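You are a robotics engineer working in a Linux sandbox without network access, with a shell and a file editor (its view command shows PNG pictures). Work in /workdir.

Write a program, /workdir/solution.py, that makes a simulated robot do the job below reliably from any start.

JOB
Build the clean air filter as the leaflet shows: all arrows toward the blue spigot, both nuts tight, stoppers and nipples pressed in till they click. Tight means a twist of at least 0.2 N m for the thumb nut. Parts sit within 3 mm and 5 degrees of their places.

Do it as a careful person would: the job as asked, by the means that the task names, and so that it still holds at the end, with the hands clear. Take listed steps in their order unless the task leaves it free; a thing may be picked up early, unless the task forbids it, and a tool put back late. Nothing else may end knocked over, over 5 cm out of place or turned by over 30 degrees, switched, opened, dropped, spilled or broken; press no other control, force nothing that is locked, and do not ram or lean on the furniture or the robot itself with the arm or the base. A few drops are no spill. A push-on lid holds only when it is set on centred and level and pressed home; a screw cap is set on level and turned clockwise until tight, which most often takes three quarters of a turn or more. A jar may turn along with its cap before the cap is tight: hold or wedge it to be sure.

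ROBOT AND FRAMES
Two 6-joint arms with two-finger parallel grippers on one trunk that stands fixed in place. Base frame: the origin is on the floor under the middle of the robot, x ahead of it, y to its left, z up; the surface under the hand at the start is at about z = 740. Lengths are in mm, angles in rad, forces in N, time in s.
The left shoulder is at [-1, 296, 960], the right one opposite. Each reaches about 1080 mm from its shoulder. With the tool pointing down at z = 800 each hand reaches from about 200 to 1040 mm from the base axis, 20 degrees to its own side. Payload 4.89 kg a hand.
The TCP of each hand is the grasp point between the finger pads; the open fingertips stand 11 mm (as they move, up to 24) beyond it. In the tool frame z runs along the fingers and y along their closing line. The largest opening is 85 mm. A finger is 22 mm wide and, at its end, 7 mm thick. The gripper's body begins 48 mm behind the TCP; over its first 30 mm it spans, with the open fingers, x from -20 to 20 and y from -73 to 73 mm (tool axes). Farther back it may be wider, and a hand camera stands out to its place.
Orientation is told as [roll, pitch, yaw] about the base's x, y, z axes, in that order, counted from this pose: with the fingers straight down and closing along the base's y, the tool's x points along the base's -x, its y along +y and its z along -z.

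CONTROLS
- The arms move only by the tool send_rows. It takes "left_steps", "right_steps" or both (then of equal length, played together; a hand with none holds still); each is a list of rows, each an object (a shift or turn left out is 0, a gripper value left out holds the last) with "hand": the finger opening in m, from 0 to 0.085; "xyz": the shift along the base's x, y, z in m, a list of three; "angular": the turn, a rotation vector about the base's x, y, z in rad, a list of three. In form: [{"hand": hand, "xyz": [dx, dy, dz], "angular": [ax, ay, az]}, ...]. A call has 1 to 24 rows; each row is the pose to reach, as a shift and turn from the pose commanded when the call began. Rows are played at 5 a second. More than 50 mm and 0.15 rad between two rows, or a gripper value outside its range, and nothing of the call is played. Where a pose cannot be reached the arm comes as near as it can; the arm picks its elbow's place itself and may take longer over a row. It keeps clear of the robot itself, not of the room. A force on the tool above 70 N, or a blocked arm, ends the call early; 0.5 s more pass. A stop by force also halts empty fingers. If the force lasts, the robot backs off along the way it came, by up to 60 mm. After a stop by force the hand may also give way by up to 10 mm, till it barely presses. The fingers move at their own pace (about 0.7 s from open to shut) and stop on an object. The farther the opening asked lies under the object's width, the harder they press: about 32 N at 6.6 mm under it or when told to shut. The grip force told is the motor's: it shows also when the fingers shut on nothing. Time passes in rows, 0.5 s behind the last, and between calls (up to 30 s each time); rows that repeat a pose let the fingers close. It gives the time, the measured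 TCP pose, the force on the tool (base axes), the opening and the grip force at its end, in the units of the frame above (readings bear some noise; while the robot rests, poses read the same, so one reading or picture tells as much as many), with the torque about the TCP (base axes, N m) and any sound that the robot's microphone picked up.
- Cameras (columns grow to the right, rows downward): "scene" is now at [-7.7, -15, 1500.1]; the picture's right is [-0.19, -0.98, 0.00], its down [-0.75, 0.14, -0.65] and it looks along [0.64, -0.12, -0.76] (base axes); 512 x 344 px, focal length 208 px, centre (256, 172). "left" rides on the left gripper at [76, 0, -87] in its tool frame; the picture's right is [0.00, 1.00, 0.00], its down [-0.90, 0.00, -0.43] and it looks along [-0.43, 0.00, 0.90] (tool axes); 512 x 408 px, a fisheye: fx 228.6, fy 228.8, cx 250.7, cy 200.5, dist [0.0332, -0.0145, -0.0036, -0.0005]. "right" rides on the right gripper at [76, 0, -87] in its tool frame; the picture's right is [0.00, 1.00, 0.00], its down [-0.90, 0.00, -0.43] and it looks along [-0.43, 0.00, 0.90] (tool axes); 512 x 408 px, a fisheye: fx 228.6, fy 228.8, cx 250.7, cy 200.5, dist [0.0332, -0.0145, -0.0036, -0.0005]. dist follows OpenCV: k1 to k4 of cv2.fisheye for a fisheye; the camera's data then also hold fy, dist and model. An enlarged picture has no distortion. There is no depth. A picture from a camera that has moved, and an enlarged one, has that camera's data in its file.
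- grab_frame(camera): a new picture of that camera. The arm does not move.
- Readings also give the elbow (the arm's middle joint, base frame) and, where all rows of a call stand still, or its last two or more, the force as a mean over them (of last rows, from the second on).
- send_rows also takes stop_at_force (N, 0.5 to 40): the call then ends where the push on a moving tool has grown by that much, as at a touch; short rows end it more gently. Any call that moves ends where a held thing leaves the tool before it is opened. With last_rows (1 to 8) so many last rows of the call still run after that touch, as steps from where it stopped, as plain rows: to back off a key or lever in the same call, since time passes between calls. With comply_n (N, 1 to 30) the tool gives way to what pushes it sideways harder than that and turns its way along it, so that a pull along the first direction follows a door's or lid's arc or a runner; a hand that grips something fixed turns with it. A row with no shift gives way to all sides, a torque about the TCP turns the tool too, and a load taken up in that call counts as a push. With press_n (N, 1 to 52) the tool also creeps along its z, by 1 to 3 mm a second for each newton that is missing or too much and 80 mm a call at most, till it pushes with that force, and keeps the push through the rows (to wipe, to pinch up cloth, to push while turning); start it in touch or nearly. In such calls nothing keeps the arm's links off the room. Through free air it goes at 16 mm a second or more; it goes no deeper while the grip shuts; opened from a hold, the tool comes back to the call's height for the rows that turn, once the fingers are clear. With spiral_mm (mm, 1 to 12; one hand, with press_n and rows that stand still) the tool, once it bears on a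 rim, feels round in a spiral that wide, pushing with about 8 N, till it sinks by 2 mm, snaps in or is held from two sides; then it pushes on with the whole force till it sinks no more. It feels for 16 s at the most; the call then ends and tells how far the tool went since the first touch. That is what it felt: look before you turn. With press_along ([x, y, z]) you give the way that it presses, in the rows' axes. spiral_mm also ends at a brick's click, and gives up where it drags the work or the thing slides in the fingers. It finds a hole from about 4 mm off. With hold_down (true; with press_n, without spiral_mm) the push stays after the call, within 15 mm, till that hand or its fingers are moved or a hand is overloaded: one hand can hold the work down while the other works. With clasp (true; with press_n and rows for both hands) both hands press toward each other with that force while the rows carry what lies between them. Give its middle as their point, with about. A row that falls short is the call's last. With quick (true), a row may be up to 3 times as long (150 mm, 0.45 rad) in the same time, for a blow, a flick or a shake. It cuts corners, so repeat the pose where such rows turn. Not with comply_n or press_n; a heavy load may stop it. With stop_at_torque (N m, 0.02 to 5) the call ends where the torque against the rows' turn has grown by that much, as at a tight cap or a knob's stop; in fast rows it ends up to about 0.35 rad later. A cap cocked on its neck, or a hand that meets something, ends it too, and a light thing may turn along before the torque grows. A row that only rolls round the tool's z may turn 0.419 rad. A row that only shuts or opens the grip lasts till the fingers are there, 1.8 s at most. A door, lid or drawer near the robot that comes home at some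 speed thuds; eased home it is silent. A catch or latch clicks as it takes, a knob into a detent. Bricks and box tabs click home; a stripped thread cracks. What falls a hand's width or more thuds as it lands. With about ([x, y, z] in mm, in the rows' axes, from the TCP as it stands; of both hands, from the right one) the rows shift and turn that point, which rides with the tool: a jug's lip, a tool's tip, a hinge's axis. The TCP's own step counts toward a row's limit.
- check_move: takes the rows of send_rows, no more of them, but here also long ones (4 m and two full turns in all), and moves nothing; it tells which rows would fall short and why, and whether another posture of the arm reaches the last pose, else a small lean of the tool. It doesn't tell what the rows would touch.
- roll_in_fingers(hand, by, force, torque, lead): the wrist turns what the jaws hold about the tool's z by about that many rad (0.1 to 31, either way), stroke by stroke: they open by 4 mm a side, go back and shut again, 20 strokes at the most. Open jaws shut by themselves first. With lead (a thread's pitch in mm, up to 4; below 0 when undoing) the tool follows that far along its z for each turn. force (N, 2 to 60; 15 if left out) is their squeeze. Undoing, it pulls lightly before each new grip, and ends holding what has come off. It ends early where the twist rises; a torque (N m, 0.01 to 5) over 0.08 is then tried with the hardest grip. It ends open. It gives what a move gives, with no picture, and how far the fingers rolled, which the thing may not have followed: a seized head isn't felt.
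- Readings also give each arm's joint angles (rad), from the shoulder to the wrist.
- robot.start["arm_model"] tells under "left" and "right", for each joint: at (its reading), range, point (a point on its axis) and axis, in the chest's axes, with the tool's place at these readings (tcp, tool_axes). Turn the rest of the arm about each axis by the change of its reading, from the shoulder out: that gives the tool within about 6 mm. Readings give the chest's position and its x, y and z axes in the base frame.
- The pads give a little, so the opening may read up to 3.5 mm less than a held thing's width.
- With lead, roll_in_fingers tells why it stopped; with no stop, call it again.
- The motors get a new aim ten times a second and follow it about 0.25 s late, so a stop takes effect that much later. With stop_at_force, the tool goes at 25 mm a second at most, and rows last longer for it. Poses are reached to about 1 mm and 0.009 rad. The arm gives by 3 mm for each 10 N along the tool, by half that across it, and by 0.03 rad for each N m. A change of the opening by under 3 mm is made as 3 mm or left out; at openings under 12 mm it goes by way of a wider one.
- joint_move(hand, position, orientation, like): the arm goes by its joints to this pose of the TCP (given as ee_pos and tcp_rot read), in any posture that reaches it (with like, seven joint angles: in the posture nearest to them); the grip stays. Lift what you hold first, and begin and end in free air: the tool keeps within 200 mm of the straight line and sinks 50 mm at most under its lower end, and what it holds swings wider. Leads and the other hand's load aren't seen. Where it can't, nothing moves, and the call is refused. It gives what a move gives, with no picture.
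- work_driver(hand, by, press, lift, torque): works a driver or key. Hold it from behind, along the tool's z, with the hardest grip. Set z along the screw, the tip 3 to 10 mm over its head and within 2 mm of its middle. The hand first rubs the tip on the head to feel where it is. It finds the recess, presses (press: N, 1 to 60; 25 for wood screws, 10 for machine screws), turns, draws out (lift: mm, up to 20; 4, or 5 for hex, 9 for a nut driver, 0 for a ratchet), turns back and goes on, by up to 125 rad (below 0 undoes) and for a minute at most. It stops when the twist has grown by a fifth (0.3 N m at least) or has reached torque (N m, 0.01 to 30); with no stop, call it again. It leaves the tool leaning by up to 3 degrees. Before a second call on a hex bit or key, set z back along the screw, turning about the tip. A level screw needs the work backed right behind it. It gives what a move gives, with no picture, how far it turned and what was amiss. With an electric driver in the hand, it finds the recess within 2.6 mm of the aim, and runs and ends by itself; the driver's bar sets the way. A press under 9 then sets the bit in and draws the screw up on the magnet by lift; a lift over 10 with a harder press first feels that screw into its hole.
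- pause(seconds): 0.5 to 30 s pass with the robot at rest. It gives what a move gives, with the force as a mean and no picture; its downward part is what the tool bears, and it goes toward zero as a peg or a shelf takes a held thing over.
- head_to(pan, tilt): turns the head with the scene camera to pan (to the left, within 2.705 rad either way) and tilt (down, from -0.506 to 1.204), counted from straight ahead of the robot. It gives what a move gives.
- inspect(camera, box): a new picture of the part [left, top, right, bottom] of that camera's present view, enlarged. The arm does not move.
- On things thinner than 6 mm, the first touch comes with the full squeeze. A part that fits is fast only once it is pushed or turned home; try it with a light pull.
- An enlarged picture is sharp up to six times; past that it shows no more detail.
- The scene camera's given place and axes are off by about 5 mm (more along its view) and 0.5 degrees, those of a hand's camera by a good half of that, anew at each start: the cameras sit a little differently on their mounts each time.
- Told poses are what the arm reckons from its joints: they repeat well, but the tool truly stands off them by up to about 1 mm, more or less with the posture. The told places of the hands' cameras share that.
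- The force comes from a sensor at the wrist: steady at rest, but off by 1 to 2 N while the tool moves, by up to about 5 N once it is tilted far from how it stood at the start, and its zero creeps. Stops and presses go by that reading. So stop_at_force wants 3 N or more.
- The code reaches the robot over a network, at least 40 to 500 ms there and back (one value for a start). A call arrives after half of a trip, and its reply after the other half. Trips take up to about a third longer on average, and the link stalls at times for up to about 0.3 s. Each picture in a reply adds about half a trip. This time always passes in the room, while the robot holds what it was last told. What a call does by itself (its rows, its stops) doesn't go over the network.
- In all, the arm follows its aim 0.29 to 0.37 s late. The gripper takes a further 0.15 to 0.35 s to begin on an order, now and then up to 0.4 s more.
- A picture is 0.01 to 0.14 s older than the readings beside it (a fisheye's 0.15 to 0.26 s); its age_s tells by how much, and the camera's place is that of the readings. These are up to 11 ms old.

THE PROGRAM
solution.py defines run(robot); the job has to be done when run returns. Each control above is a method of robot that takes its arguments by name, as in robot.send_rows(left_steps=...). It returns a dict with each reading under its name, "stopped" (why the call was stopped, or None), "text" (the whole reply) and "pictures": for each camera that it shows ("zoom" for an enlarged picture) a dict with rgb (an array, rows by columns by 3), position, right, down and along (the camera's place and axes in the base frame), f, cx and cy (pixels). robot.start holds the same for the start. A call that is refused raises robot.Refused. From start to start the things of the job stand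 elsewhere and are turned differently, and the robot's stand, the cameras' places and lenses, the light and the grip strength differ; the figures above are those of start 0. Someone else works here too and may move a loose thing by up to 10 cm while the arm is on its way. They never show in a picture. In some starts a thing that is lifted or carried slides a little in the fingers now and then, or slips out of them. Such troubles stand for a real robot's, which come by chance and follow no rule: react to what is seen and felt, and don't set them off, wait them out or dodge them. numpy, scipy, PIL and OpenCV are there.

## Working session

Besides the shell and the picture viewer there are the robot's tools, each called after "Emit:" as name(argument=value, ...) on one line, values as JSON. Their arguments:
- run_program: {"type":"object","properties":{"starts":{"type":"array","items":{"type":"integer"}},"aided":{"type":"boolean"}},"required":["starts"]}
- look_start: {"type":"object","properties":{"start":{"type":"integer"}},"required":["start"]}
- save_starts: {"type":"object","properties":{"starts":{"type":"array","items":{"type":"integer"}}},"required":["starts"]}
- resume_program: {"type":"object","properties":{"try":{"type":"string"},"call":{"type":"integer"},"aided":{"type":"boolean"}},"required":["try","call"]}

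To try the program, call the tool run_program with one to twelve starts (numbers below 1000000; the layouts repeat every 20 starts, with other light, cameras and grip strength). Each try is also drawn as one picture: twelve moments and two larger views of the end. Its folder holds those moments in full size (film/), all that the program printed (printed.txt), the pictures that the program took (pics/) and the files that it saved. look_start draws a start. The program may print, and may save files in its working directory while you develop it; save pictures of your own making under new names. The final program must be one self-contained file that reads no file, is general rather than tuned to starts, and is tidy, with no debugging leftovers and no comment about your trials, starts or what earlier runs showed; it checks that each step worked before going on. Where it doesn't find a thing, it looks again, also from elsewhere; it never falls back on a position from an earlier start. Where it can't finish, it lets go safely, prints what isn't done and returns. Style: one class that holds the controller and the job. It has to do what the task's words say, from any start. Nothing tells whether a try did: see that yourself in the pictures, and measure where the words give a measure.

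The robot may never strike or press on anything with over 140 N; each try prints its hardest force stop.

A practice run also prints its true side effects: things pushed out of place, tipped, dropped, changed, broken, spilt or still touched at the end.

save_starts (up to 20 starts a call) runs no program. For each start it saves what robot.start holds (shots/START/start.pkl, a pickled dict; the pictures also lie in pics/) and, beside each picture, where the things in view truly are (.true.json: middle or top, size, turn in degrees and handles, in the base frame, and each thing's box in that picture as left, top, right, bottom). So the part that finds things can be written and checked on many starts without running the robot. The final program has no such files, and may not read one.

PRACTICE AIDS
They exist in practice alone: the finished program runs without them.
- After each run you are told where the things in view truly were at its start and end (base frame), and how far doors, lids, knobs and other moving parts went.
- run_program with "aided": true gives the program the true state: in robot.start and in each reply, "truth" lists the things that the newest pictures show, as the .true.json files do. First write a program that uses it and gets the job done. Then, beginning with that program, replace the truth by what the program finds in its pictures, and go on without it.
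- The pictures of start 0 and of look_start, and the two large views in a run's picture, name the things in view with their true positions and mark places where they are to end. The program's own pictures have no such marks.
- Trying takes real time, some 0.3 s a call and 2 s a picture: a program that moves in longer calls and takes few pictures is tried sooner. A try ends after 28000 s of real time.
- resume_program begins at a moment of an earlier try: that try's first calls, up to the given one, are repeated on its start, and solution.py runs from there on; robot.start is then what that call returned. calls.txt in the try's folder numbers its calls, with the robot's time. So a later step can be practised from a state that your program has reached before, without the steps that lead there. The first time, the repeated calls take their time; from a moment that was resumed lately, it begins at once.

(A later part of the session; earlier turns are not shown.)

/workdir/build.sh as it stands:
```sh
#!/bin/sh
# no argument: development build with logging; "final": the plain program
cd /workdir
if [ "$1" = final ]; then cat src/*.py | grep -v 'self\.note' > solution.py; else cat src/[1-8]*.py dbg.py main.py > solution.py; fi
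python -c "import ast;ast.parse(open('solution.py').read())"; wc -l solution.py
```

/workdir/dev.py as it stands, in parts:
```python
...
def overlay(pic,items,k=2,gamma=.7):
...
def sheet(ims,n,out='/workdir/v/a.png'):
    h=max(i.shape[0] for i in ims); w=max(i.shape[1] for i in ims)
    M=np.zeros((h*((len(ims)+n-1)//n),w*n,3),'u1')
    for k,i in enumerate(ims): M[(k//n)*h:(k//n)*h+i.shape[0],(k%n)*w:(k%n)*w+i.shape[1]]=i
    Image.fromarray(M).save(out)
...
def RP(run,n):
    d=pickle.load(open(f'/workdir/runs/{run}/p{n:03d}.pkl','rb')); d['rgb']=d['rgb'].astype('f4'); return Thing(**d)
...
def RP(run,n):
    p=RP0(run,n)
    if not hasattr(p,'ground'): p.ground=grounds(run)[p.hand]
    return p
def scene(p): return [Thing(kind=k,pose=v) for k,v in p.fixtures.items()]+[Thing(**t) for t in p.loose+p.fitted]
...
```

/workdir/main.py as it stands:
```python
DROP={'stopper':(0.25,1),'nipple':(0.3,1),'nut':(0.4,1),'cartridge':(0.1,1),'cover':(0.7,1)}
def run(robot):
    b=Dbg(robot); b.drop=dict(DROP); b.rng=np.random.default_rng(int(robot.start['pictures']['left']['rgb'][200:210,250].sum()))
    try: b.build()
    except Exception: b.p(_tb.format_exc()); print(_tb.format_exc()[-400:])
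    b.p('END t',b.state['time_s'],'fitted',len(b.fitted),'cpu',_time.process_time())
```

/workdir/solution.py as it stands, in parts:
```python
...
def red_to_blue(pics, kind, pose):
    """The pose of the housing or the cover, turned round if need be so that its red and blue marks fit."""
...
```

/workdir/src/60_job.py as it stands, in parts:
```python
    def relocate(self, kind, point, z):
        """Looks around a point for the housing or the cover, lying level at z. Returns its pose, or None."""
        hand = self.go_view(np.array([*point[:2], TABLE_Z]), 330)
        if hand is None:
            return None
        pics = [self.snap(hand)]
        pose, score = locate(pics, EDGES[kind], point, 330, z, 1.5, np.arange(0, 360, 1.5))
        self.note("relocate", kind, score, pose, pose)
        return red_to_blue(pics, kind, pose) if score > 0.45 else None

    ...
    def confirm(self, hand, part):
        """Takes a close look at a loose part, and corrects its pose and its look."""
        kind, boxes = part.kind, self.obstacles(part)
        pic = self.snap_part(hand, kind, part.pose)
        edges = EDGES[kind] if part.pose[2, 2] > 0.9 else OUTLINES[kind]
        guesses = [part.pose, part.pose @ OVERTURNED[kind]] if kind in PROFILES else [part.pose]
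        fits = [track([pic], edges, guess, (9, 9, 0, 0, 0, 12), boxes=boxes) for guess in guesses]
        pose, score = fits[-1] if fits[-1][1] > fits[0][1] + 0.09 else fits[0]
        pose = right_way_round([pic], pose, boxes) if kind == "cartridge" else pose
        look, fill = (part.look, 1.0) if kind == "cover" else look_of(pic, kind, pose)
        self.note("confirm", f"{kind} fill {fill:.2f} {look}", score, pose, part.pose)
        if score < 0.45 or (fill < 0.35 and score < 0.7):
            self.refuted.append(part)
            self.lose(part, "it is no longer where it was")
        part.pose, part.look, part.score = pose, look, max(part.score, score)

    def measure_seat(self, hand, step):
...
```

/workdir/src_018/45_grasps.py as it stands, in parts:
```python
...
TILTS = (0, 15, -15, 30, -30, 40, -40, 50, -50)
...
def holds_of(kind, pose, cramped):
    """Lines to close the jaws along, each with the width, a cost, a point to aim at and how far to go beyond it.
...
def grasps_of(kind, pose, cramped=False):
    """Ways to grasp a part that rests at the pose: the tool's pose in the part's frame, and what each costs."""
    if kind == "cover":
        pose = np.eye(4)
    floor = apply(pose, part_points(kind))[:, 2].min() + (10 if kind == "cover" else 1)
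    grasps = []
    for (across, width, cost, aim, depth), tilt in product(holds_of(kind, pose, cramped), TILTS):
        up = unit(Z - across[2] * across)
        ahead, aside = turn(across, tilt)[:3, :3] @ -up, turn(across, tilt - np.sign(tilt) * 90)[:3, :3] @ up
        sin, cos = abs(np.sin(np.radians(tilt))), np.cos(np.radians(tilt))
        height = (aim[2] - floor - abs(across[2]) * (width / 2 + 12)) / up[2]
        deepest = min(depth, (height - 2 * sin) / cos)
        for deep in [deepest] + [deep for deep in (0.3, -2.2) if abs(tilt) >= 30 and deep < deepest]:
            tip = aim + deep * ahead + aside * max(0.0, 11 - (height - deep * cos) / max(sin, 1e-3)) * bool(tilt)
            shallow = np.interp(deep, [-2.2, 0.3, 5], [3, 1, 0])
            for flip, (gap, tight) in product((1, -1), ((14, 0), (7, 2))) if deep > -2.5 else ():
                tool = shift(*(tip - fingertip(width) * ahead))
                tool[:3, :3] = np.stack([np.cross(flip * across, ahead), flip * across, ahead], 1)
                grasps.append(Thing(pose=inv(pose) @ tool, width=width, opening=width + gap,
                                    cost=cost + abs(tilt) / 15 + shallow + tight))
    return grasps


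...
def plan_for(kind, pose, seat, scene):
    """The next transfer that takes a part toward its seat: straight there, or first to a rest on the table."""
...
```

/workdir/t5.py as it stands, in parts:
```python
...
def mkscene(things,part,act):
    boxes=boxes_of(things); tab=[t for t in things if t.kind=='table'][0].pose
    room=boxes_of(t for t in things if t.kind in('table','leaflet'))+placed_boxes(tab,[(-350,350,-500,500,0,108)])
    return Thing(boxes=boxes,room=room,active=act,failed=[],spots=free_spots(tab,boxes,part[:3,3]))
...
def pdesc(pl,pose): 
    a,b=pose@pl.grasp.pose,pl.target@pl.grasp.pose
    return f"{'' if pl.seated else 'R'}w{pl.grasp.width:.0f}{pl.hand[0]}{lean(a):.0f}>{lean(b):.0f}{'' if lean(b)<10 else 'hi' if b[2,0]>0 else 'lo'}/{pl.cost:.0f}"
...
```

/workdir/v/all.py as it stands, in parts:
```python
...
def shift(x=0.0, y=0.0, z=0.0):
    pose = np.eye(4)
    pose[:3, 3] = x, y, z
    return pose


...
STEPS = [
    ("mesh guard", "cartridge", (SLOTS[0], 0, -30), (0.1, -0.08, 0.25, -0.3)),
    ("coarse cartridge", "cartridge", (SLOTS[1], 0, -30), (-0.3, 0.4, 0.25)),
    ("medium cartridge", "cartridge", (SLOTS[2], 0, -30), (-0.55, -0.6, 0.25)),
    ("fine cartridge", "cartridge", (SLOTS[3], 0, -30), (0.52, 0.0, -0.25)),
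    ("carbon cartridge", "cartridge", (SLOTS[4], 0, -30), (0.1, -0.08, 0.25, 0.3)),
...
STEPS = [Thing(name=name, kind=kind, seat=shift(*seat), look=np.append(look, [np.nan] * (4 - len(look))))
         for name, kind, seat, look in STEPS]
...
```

```bash
cd /workdir; cat v/o0.txt v/o1.txt | awk '{print $3,$4}' | sort | uniq -c; cat v/o0.txt v/o1.txt | grep -v cartridge | sort -k10,10n | head -40 | cut -c1-90
```

```text
     23 cartridge far
     17 cartridge near
     23 nipple far
     17 nipple near
     20 nut far
     20 nut near
     23 stopper far
     17 stopper near
102 8 stopper near Hx 738 v 53 gap 0 ang 52 Rw16r30>30lo/8 2s
18 17 stopper near Hx 737 v 54 gap 0 ang 72 Rw16l30>30hi/9 1s
46 10 stopper far Hx 639 v 55 gap 0 ang 44 Rw16l30>30hi/15 1s
66 18 stopper near Hx 750 v 53 gap 0 ang 1 Rw21l30>30lo/11 1s
98 6 stopper near Hx 700 v 54 gap 0 ang 74 Rw16l30>30lo/9 2s
11 2 nipple near Hx 700 v 71 gap 1 ang 80 Rw16l15>15lo/4 5s
13 17 nut near Hx 737 v 59 gap 1 ang 0 Rw26l40>50hi/10 1s
29 18 nut near Hx 750 v 60 gap 1 ang 0 Rw26l15>15lo/2 5s
33 17 nut far Hx 737 v 59 gap 1 ang 0 Rw26r15>15hi/4 3s
87 12 nipple far Hx 600 v 55 gap 1 ang 48 Rw37l30>30hi/11 2s
119 8 nipple near Hx 738 v 69 gap 2 ang 85 Rw16r25>25lo/8 6s
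150 10 stopper far Hx 639 v 57 gap 2 ang 54 Rw16l40>40hi/13 1s
2 16 stopper far Hx 700 v 62 gap 2 ang 70 Rw16r20>20hi/8 2s
54 6 stopper far Hx 700 v 55 gap 2 ang 7 Rw21r30>30hi/12 2s
141 7 nut near Hx 700 v 61 gap 3 ang 0 Rw26l15>15lo/2 5s
23 0 nipple far Hx 715 v 57 gap 3 ang 12 Rw37r30>30hi/12 4s
30 2 stopper near Hx 700 v 58 gap 3 ang 51 Rw16l36>36lo/14 3s
39 19 nipple near Hx 700 v 57 gap 3 ang 9 Rw37l30>30lo/11 4s
5 13 nut near Hx 608 v 61 gap 3 ang 0 Rw26l40>50hi/10 1s
58 10 stopper near Hx 639 v 57 gap 3 ang 13 Rw21l30>30lo/11 2s
70 12 stopper near Hx 600 v 56 gap 3 ang 77 Rw16l30>30lo/8 1s
154 6 stopper far Hx 700 v 58 gap 4 ang 18 Rw21r30>30hi/13 1s
37 3 nut far Hx 654 v 62 gap 4 ang 0 Rw26r30>30hi/7 4s
55 19 nipple far Hx 700 v 58 gap 4 ang 7 Rw37r30>30hi/12 5s
79 2 nipple far Hx 700 v 66 gap 4 ang 45 Rw16l25>25hi/8 2s
82 14 stopper far Hx 700 v 64 gap 4 ang 83 w16r30>60lo/14 0s
109 11 nut near Hx 600 v 63 gap 5 ang 0 Rw26l30>30hi/6 2s
121 5 nut near Hx 707 v 77 gap 5 ang 0 Rw26l15>15lo/3 2s
123 0 nipple far Hx 715 v 60 gap 5 ang 24 Rw16l36>36hi/12 4s
77 1 nut far Hx 700 v 63 gap 5 ang 0 Rw26r30>30hi/7 2s
83 14 nipple near Hx 700 v 73 gap 5 ang 5 Rw37l15>15lo/8 2s
93 19 nut near Hx 700 v 69 gap 5 ang 0 Rw26l15>15lo/3 2s
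95 8 nipple near Hx 738 v 68 gap 5 ang 2 Rw16l20>20lo/6 2s
106 10 stopper near Hx 639 v 61 gap 6 ang 19 Rw21l30>30lo/11 2s
147 1 nipple far Hx 700 v 73 gap 6 ang 72 Rw16r20>20hi/4 2s
51 7 nipple far Hx 700 v 60 gap 6 ang 10 Rw18l36>36hi/16 18s
57 1 nut far Hx 700 v 64 gap 6 ang 0 Rw26r40>50lo/14 1s
6 8 stopper far Hx 738 v 60 gap 6 ang 44 Rw16r40>40hi/19 1s
101 6 nut far Hx 700 v 65 gap 7 ang 0 Rw26r30>30hi/6 1s
117 2 nut near Hx 700 v 65 gap 7 ang 0 Rw26l30>30lo/5 2s
```

```bash
cd /workdir && python3 - <<'E'
p='src/45_grasps.py'; s=open(p).read()
s=s.replace("product(holds_of(kind, pose, cramped), TILTS):","product(holds_of(kind, pose, cramped), TILTS + (22, -22) * cramped):")
open(p,'w').write(s)
E
cat > t40.py <<'E'
from t5 import *
p=RP('018_start715',148); things=scene(p); part=[t for t in things if t.kind=='nipple' and t.pose[0,3]>800][0]
others=[t for t in things if t is not part]; H=p.fixtures['housing']
for dx in (0,-3,3,6,10):
  pose=shift(dx)@part.pose; t=time.time(); pl=plan_for('nipple',pose,H@STEPS[14].seat,mkscene(others,pose,'right')); print(dx,pl and pdesc(pl,pose),time.time()-t)
E
python3 t40.py; for s in 700 709 719; do echo == $s; grep -E "INJECT|TROUBLE|SURVEY t" runs/018_start$s/log.txt | sed -E 's/(SURVEY t [0-9.]+ \[[0-9]+\]).*(MISSING.*)/\1 \2/' | cut -c1-170 | head -14; done
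```

```text
0 Rw37r22>22hi/9 5.530620574951172
-3 Rw37r22>22hi/11 6.786346197128296
3 Rw37r15>15hi/9 5.080340623855591
6 Rw16r20>20hi/10 1.7064745426177979
10 Rw16r20>20hi/6 1.564405918121338
== 700
SURVEY t 117.7 [22] MISSING []
INJECT nut row 10/17 tool (714.7,49.6,889.7) yaw -129.8 up [-0.    0.01 -1.  ]
TROUBLE [62] #227 t509.7 thumb nut: the held thing left the tool (injected); tool (714.7,49.6,889.7) yaw -129.8 up [-0.    0.01 -1.  ] w 0.0
SURVEY t 519.5 [65] MISSING []
INJECT nipple row 13/27 tool (716.7,-201.3,897.8) yaw 89.6 up [-0. -0. -1.]
TROUBLE [91] #357 t1121.6 red nipple: the held thing left the tool (injected); tool (716.7,-201.3,897.8) yaw 89.6 up [-0. -0. -1.] w 0.0
SURVEY t 2207.3 [214] MISSING ['red nipple']
== 709
SURVEY t 112.7 [23] MISSING []
INJECT cartridge row 8/33 tool (664.4,-328.3,911.6) yaw 120.2 up [ 0.11 -0.34 -0.93]
TROUBLE [33] #92 t194.6 medium cartridge: the held thing left the tool (injected); tool (664.4,-328.3,911.6) yaw 120.2 up [ 0.11 -0.34 -0.93] w 0.0
SURVEY t 323.5 [47] MISSING []
INJECT cover row 0/12 tool (555.1,-184.7,851.8) yaw -178.9 up [-0.    0.01 -1.  ]
TROUBLE [83] #273 t647.5 cover: the held thing left the tool (injected); tool (555.1,-184.7,851.8) yaw -178.9 up [-0.    0.01 -1.  ] w 0.0
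SURVEY t 669.7 [89] MISSING []
TROUBLE [111] #372 t1161.9 stopper: it is no longer where it was; tool (661.3,-425.4,850.3) yaw 125.6 up [ 0.15  0.39 -0.91] w 50.4
SURVEY t 1351.2 [142] MISSING ['stopper']
INJECT stopper row 4/29 tool (601.2,109.2,895.2) yaw 0.6 up [-0.23  0.   -0.97]
TROUBLE [154] #481 t1454.0 stopper: the held thing left the tool (injected); tool (601.2,109.2,895.2) yaw 0.6 up [-0.23  0.   -0.97] w 0.0
SURVEY t 2583.8 [280] MISSING ['stopper']
TROUBLE [281] #783 t2583.8 stopper: the stopper was not found; tool (781.2,-561.7,979.3) yaw 150.0 up [ 0.43 -0.25 -0.87] w 85.1
SURVEY t 3682.4 [398] MISSING ['stopper']
== 719
SURVEY t 113.3 [22] MISSING []
INJECT cover row 4/28 tool (556.2,-141.7,896.9) yaw -133.2 up [ 0. -0. -1.]
TROUBLE [56] #201 t441.3 cover: the held thing left the tool (injected); tool (556.2,-141.7,896.9) yaw -133.2 up [ 0. -0. -1.] w 0.0
SURVEY t 467.2 [62] MISSING []
INJECT stopper row 7/23 tool (571.3,105.1,812.3) yaw -157.2 up [ 0.05 -0.13 -0.99]
TROUBLE [78] #292 t1031.4 stopper: the held thing left the tool (injected); tool (571.3,105.1,812.3) yaw -157.2 up [ 0.05 -0.13 -0.99] w 0.0
SURVEY t 1036.5 [79] MISSING []
TROUBLE [105] #396 t1292.5 stopper: it is no longer where it was; tool (397.4,-115.2,843.8) yaw 110.4 up [ 0.23 -0.6  -0.76] w 50.0
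SURVEY t 1517.5 [137] MISSING ['red nipple']
SURVEY t 2616.7 [262] MISSING ['red nipple']
```

```bash
cd /workdir; grep -n -B7 -A6 "another part" runs/018_start715/log.txt | cut -c1-210 | head -40; grep -h TROUBLE runs/018_*/log.txt | sed -E 's/.* t[0-9.]+ ([^:]*): ([^;]*);.*/\2/' | sort | uniq -c
```

```text
113-  [93] #317 t769 seat cover 0.78 d [-0.33  0.34  0.  ] r [ 0.    0.   -0.27] 
114-  [94] #318 t769 seated nut fill 0.13 unl 0.61 0.30 d [-0.37  0.96  8.99] r [0. 0. 0.] 
115-SURVEY BEGIN [94] lost_at [719.5 125.  920.6] ['thumb nut']
116-SURVEY t 773.6 [95] stopper 676,-223 0.92; stopper 850,20 0.90; stopper 628,-251 0.83; thumb n 525,-343 0.78; red nip 844,-48 0.77; thumb n 664,117 0.74; blue ni 533,184 0.72 MISSING []
117-  [99] #328 t793 examine nut 0.76 d [-0.92 -0.72 14.19] r [ -61.98 -168.99   -0.  ] (662.7,116.0,754.2) yaw -28.5 up [ 0.  0. -1.]
118-PLAN thumb nut at [662.71 116.03 754.19] up [ 0.  0. -1.] right w26 o40 tilt 50>40 cam low cost 10.2 relay [649.89 221.12 753.  ] 0.8s #328
119-  [100] #330 t808 confirm nut fill 1.00 [ 0.11 -0.12  0.1    nan] 0.66 d [ 0.14 -0.16  0.  ] r [-0.   -0.    0.03] 
120:TROUBLE [101] #331 t807.5 thumb nut: another part was taken for it; tool (654.0,120.3,840.4) yaw -28.8 up [ 0.67 -0.37 -0.64] w 50.1
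121-  [102] #334 t814 seat cover 0.84 d [-0.01  0.2   0.  ] r [0.   0.   0.05] 
122-  [103] #335 t814 seated nut fill 0.17 unl 0.61 0.23 d [ 0.55 -0.15 -0.01] r [0. 0. 0.] 
123-  [107] #346 t848 examine nut 0.69 d [-0.61 -1.65 -0.27] r [ -10.89   -1.81 -161.55] (524.9,-344.5,739.7) yaw 18.5 up [0.13 0.04 0.99]
124-PLAN thumb nut at [ 524.87 -344.54  739.73] up [0.13 0.04 0.99] right w26 o40 tilt 8>1 cam high cost 1.0 direct 0.2s #346
125-  [108] #348 t859 confirm nut fill 0.98 [ 0.34 -0.8   0.12   nan] 0.60 d [0.06 0.03 0.  ] r [-0.   -0.    1.66] 
126-  [108] #351 t868 grasp nut 26.40 d [ 0.89 -0.59  0.13] r [ 0.05 -0.09 -0.02] 
      1 another part was taken for it
     13 it does not lie still
      3 it is no longer where it was
      1 it is not seen in its place
      1 it slipped out of the fingers
     13 no way to take it was found
      1 stopped in row 11 (right hand): the held thing left the tool
      1 stopped in row 5 (right hand): the held thing left the tool
      1 stopped in row 7 (right hand): the held thing left the tool
      3 the fingers met something on their way down
     32 the held thing left the tool (injected)
      1 the stopper was not found
```

```bash
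cd /workdir; python3 - <<'E'
from dev import *
sheet([cv2.resize(overlay(RP('018_start715',n),[],1),(300,300)) for n in (96,97,98,99,100,108)],6)
E
sed -n 127,150p runs/018_start715/log.txt | cut -c1-170 | grep -E "PLAN|confirm|examine|TROUBLE|SURVEY"
```

```text
SURVEY BEGIN [111] lost_at None ['thumb nut']
SURVEY t 1056.6 [112] stopper 676,-223 0.92; stopper 850,20 0.90; stopper 628,-251 0.83; thumb n 663,116 0.81; red nip 844,-48 0.77; blue ni 533,184 0.72 MISSING []
PLAN thumb nut at [662.95 115.92 755.  ] up [ 0. -0. -1.] right w26 o40 tilt 0>0 cam low cost 0.7 relay [649.89 221.12 755.  ] 5.4s #366
  [113] #368 t1068 confirm nut fill 0.97 [ 0.33 -0.85 -0.02   nan] 0.68 d [-0.36  0.12  0.  ] r [ 0.    0.   -0.01] 
PLAN thumb nut at [649.89 221.12 755.  ] up [ 0. -0. -1.] right w26 o40 tilt 50>40 cam high cost 9.8 relay [649.89 221.12 753.  ] 0.7s #380
  [115] #383 t1102 confirm nut fill 1.00 [ 0.29 -0.75 -0.1    nan] 0.68 d [-0.63 -1.36  0.  ] r [ 0.    0.   -0.07] 
PLAN thumb nut at [649.89 221.12 753.  ] up [-0.71  0.71  0.  ] right w26 o40 tilt 40>50 cam high cost 9.7 relay [649.89 221.12 740.  ] 2.3s #394
  [117] #396 t1136 confirm nut fill 1.00 [ 0.22 -0.69 -0.12   nan] 0.81 d [0.12 0.97 0.  ] r [-0.   -0.    0.26] 
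```

View /workdir/v/a.png

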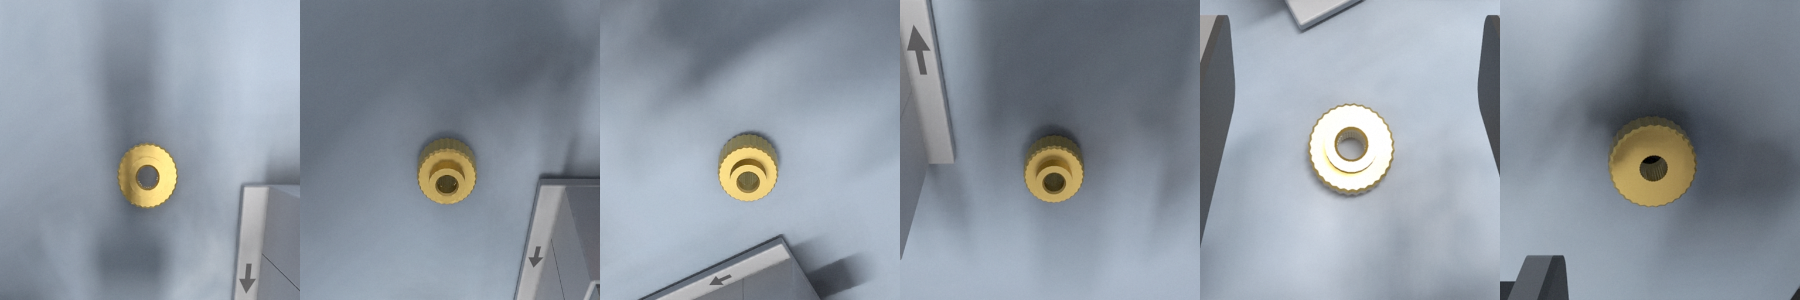

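```bash
cd /workdir; python3 - <<'E'
p='src/60_job.py'; s=open(p).read()
s=s.replace('''        part.pose, part.look, part.score = pose, look, max(part.score, score)
''','''        part.pose, part.score = pose, max(part.score, score)
        part.look = part.look if kind == "nut" else look  # brass may glare white
''')
s=s.replace("return red_to_blue(pics, kind, pose) if score > 0.45 else None","return red_to_blue(pics, kind, pose) if score > 0.5 else None")
open(p,'w').write(s)
E
grep -h " relocate " runs/01[4-8]_*/log.txt | awk '{print $5, int($6*20)/20}' | sort | uniq -c | tr '\n' ';'; echo
sed -i "1s/.*/DROP={'stopper':(0.2,1),'nipple':(0.3,1),'nut':(0.4,1),'cartridge':(0.25,2)}/" main.py; ./build.sh; python3 -c "import ast;ast.parse(open('solution.py').read())"; (OMP_NUM_THREADS=1 python3 t5.py 0 2 4 6 8 10 12 14 16 18 > v/o0.txt 2>&1 & OMP_NUM_THREADS=1 python3 t5.py 1 3 5 7 9 11 13 15 17 19 > v/o1.txt 2>&1; wait); cat v/o0.txt v/o1.txt | grep -c NONE; cat v/o0.txt v/o1.txt | wc -l
```

```text
      1 cover 0.7;     15 cover 0.75;     35 cover 0.8;     10 cover 0.85;
1901 solution.py
0
20
```

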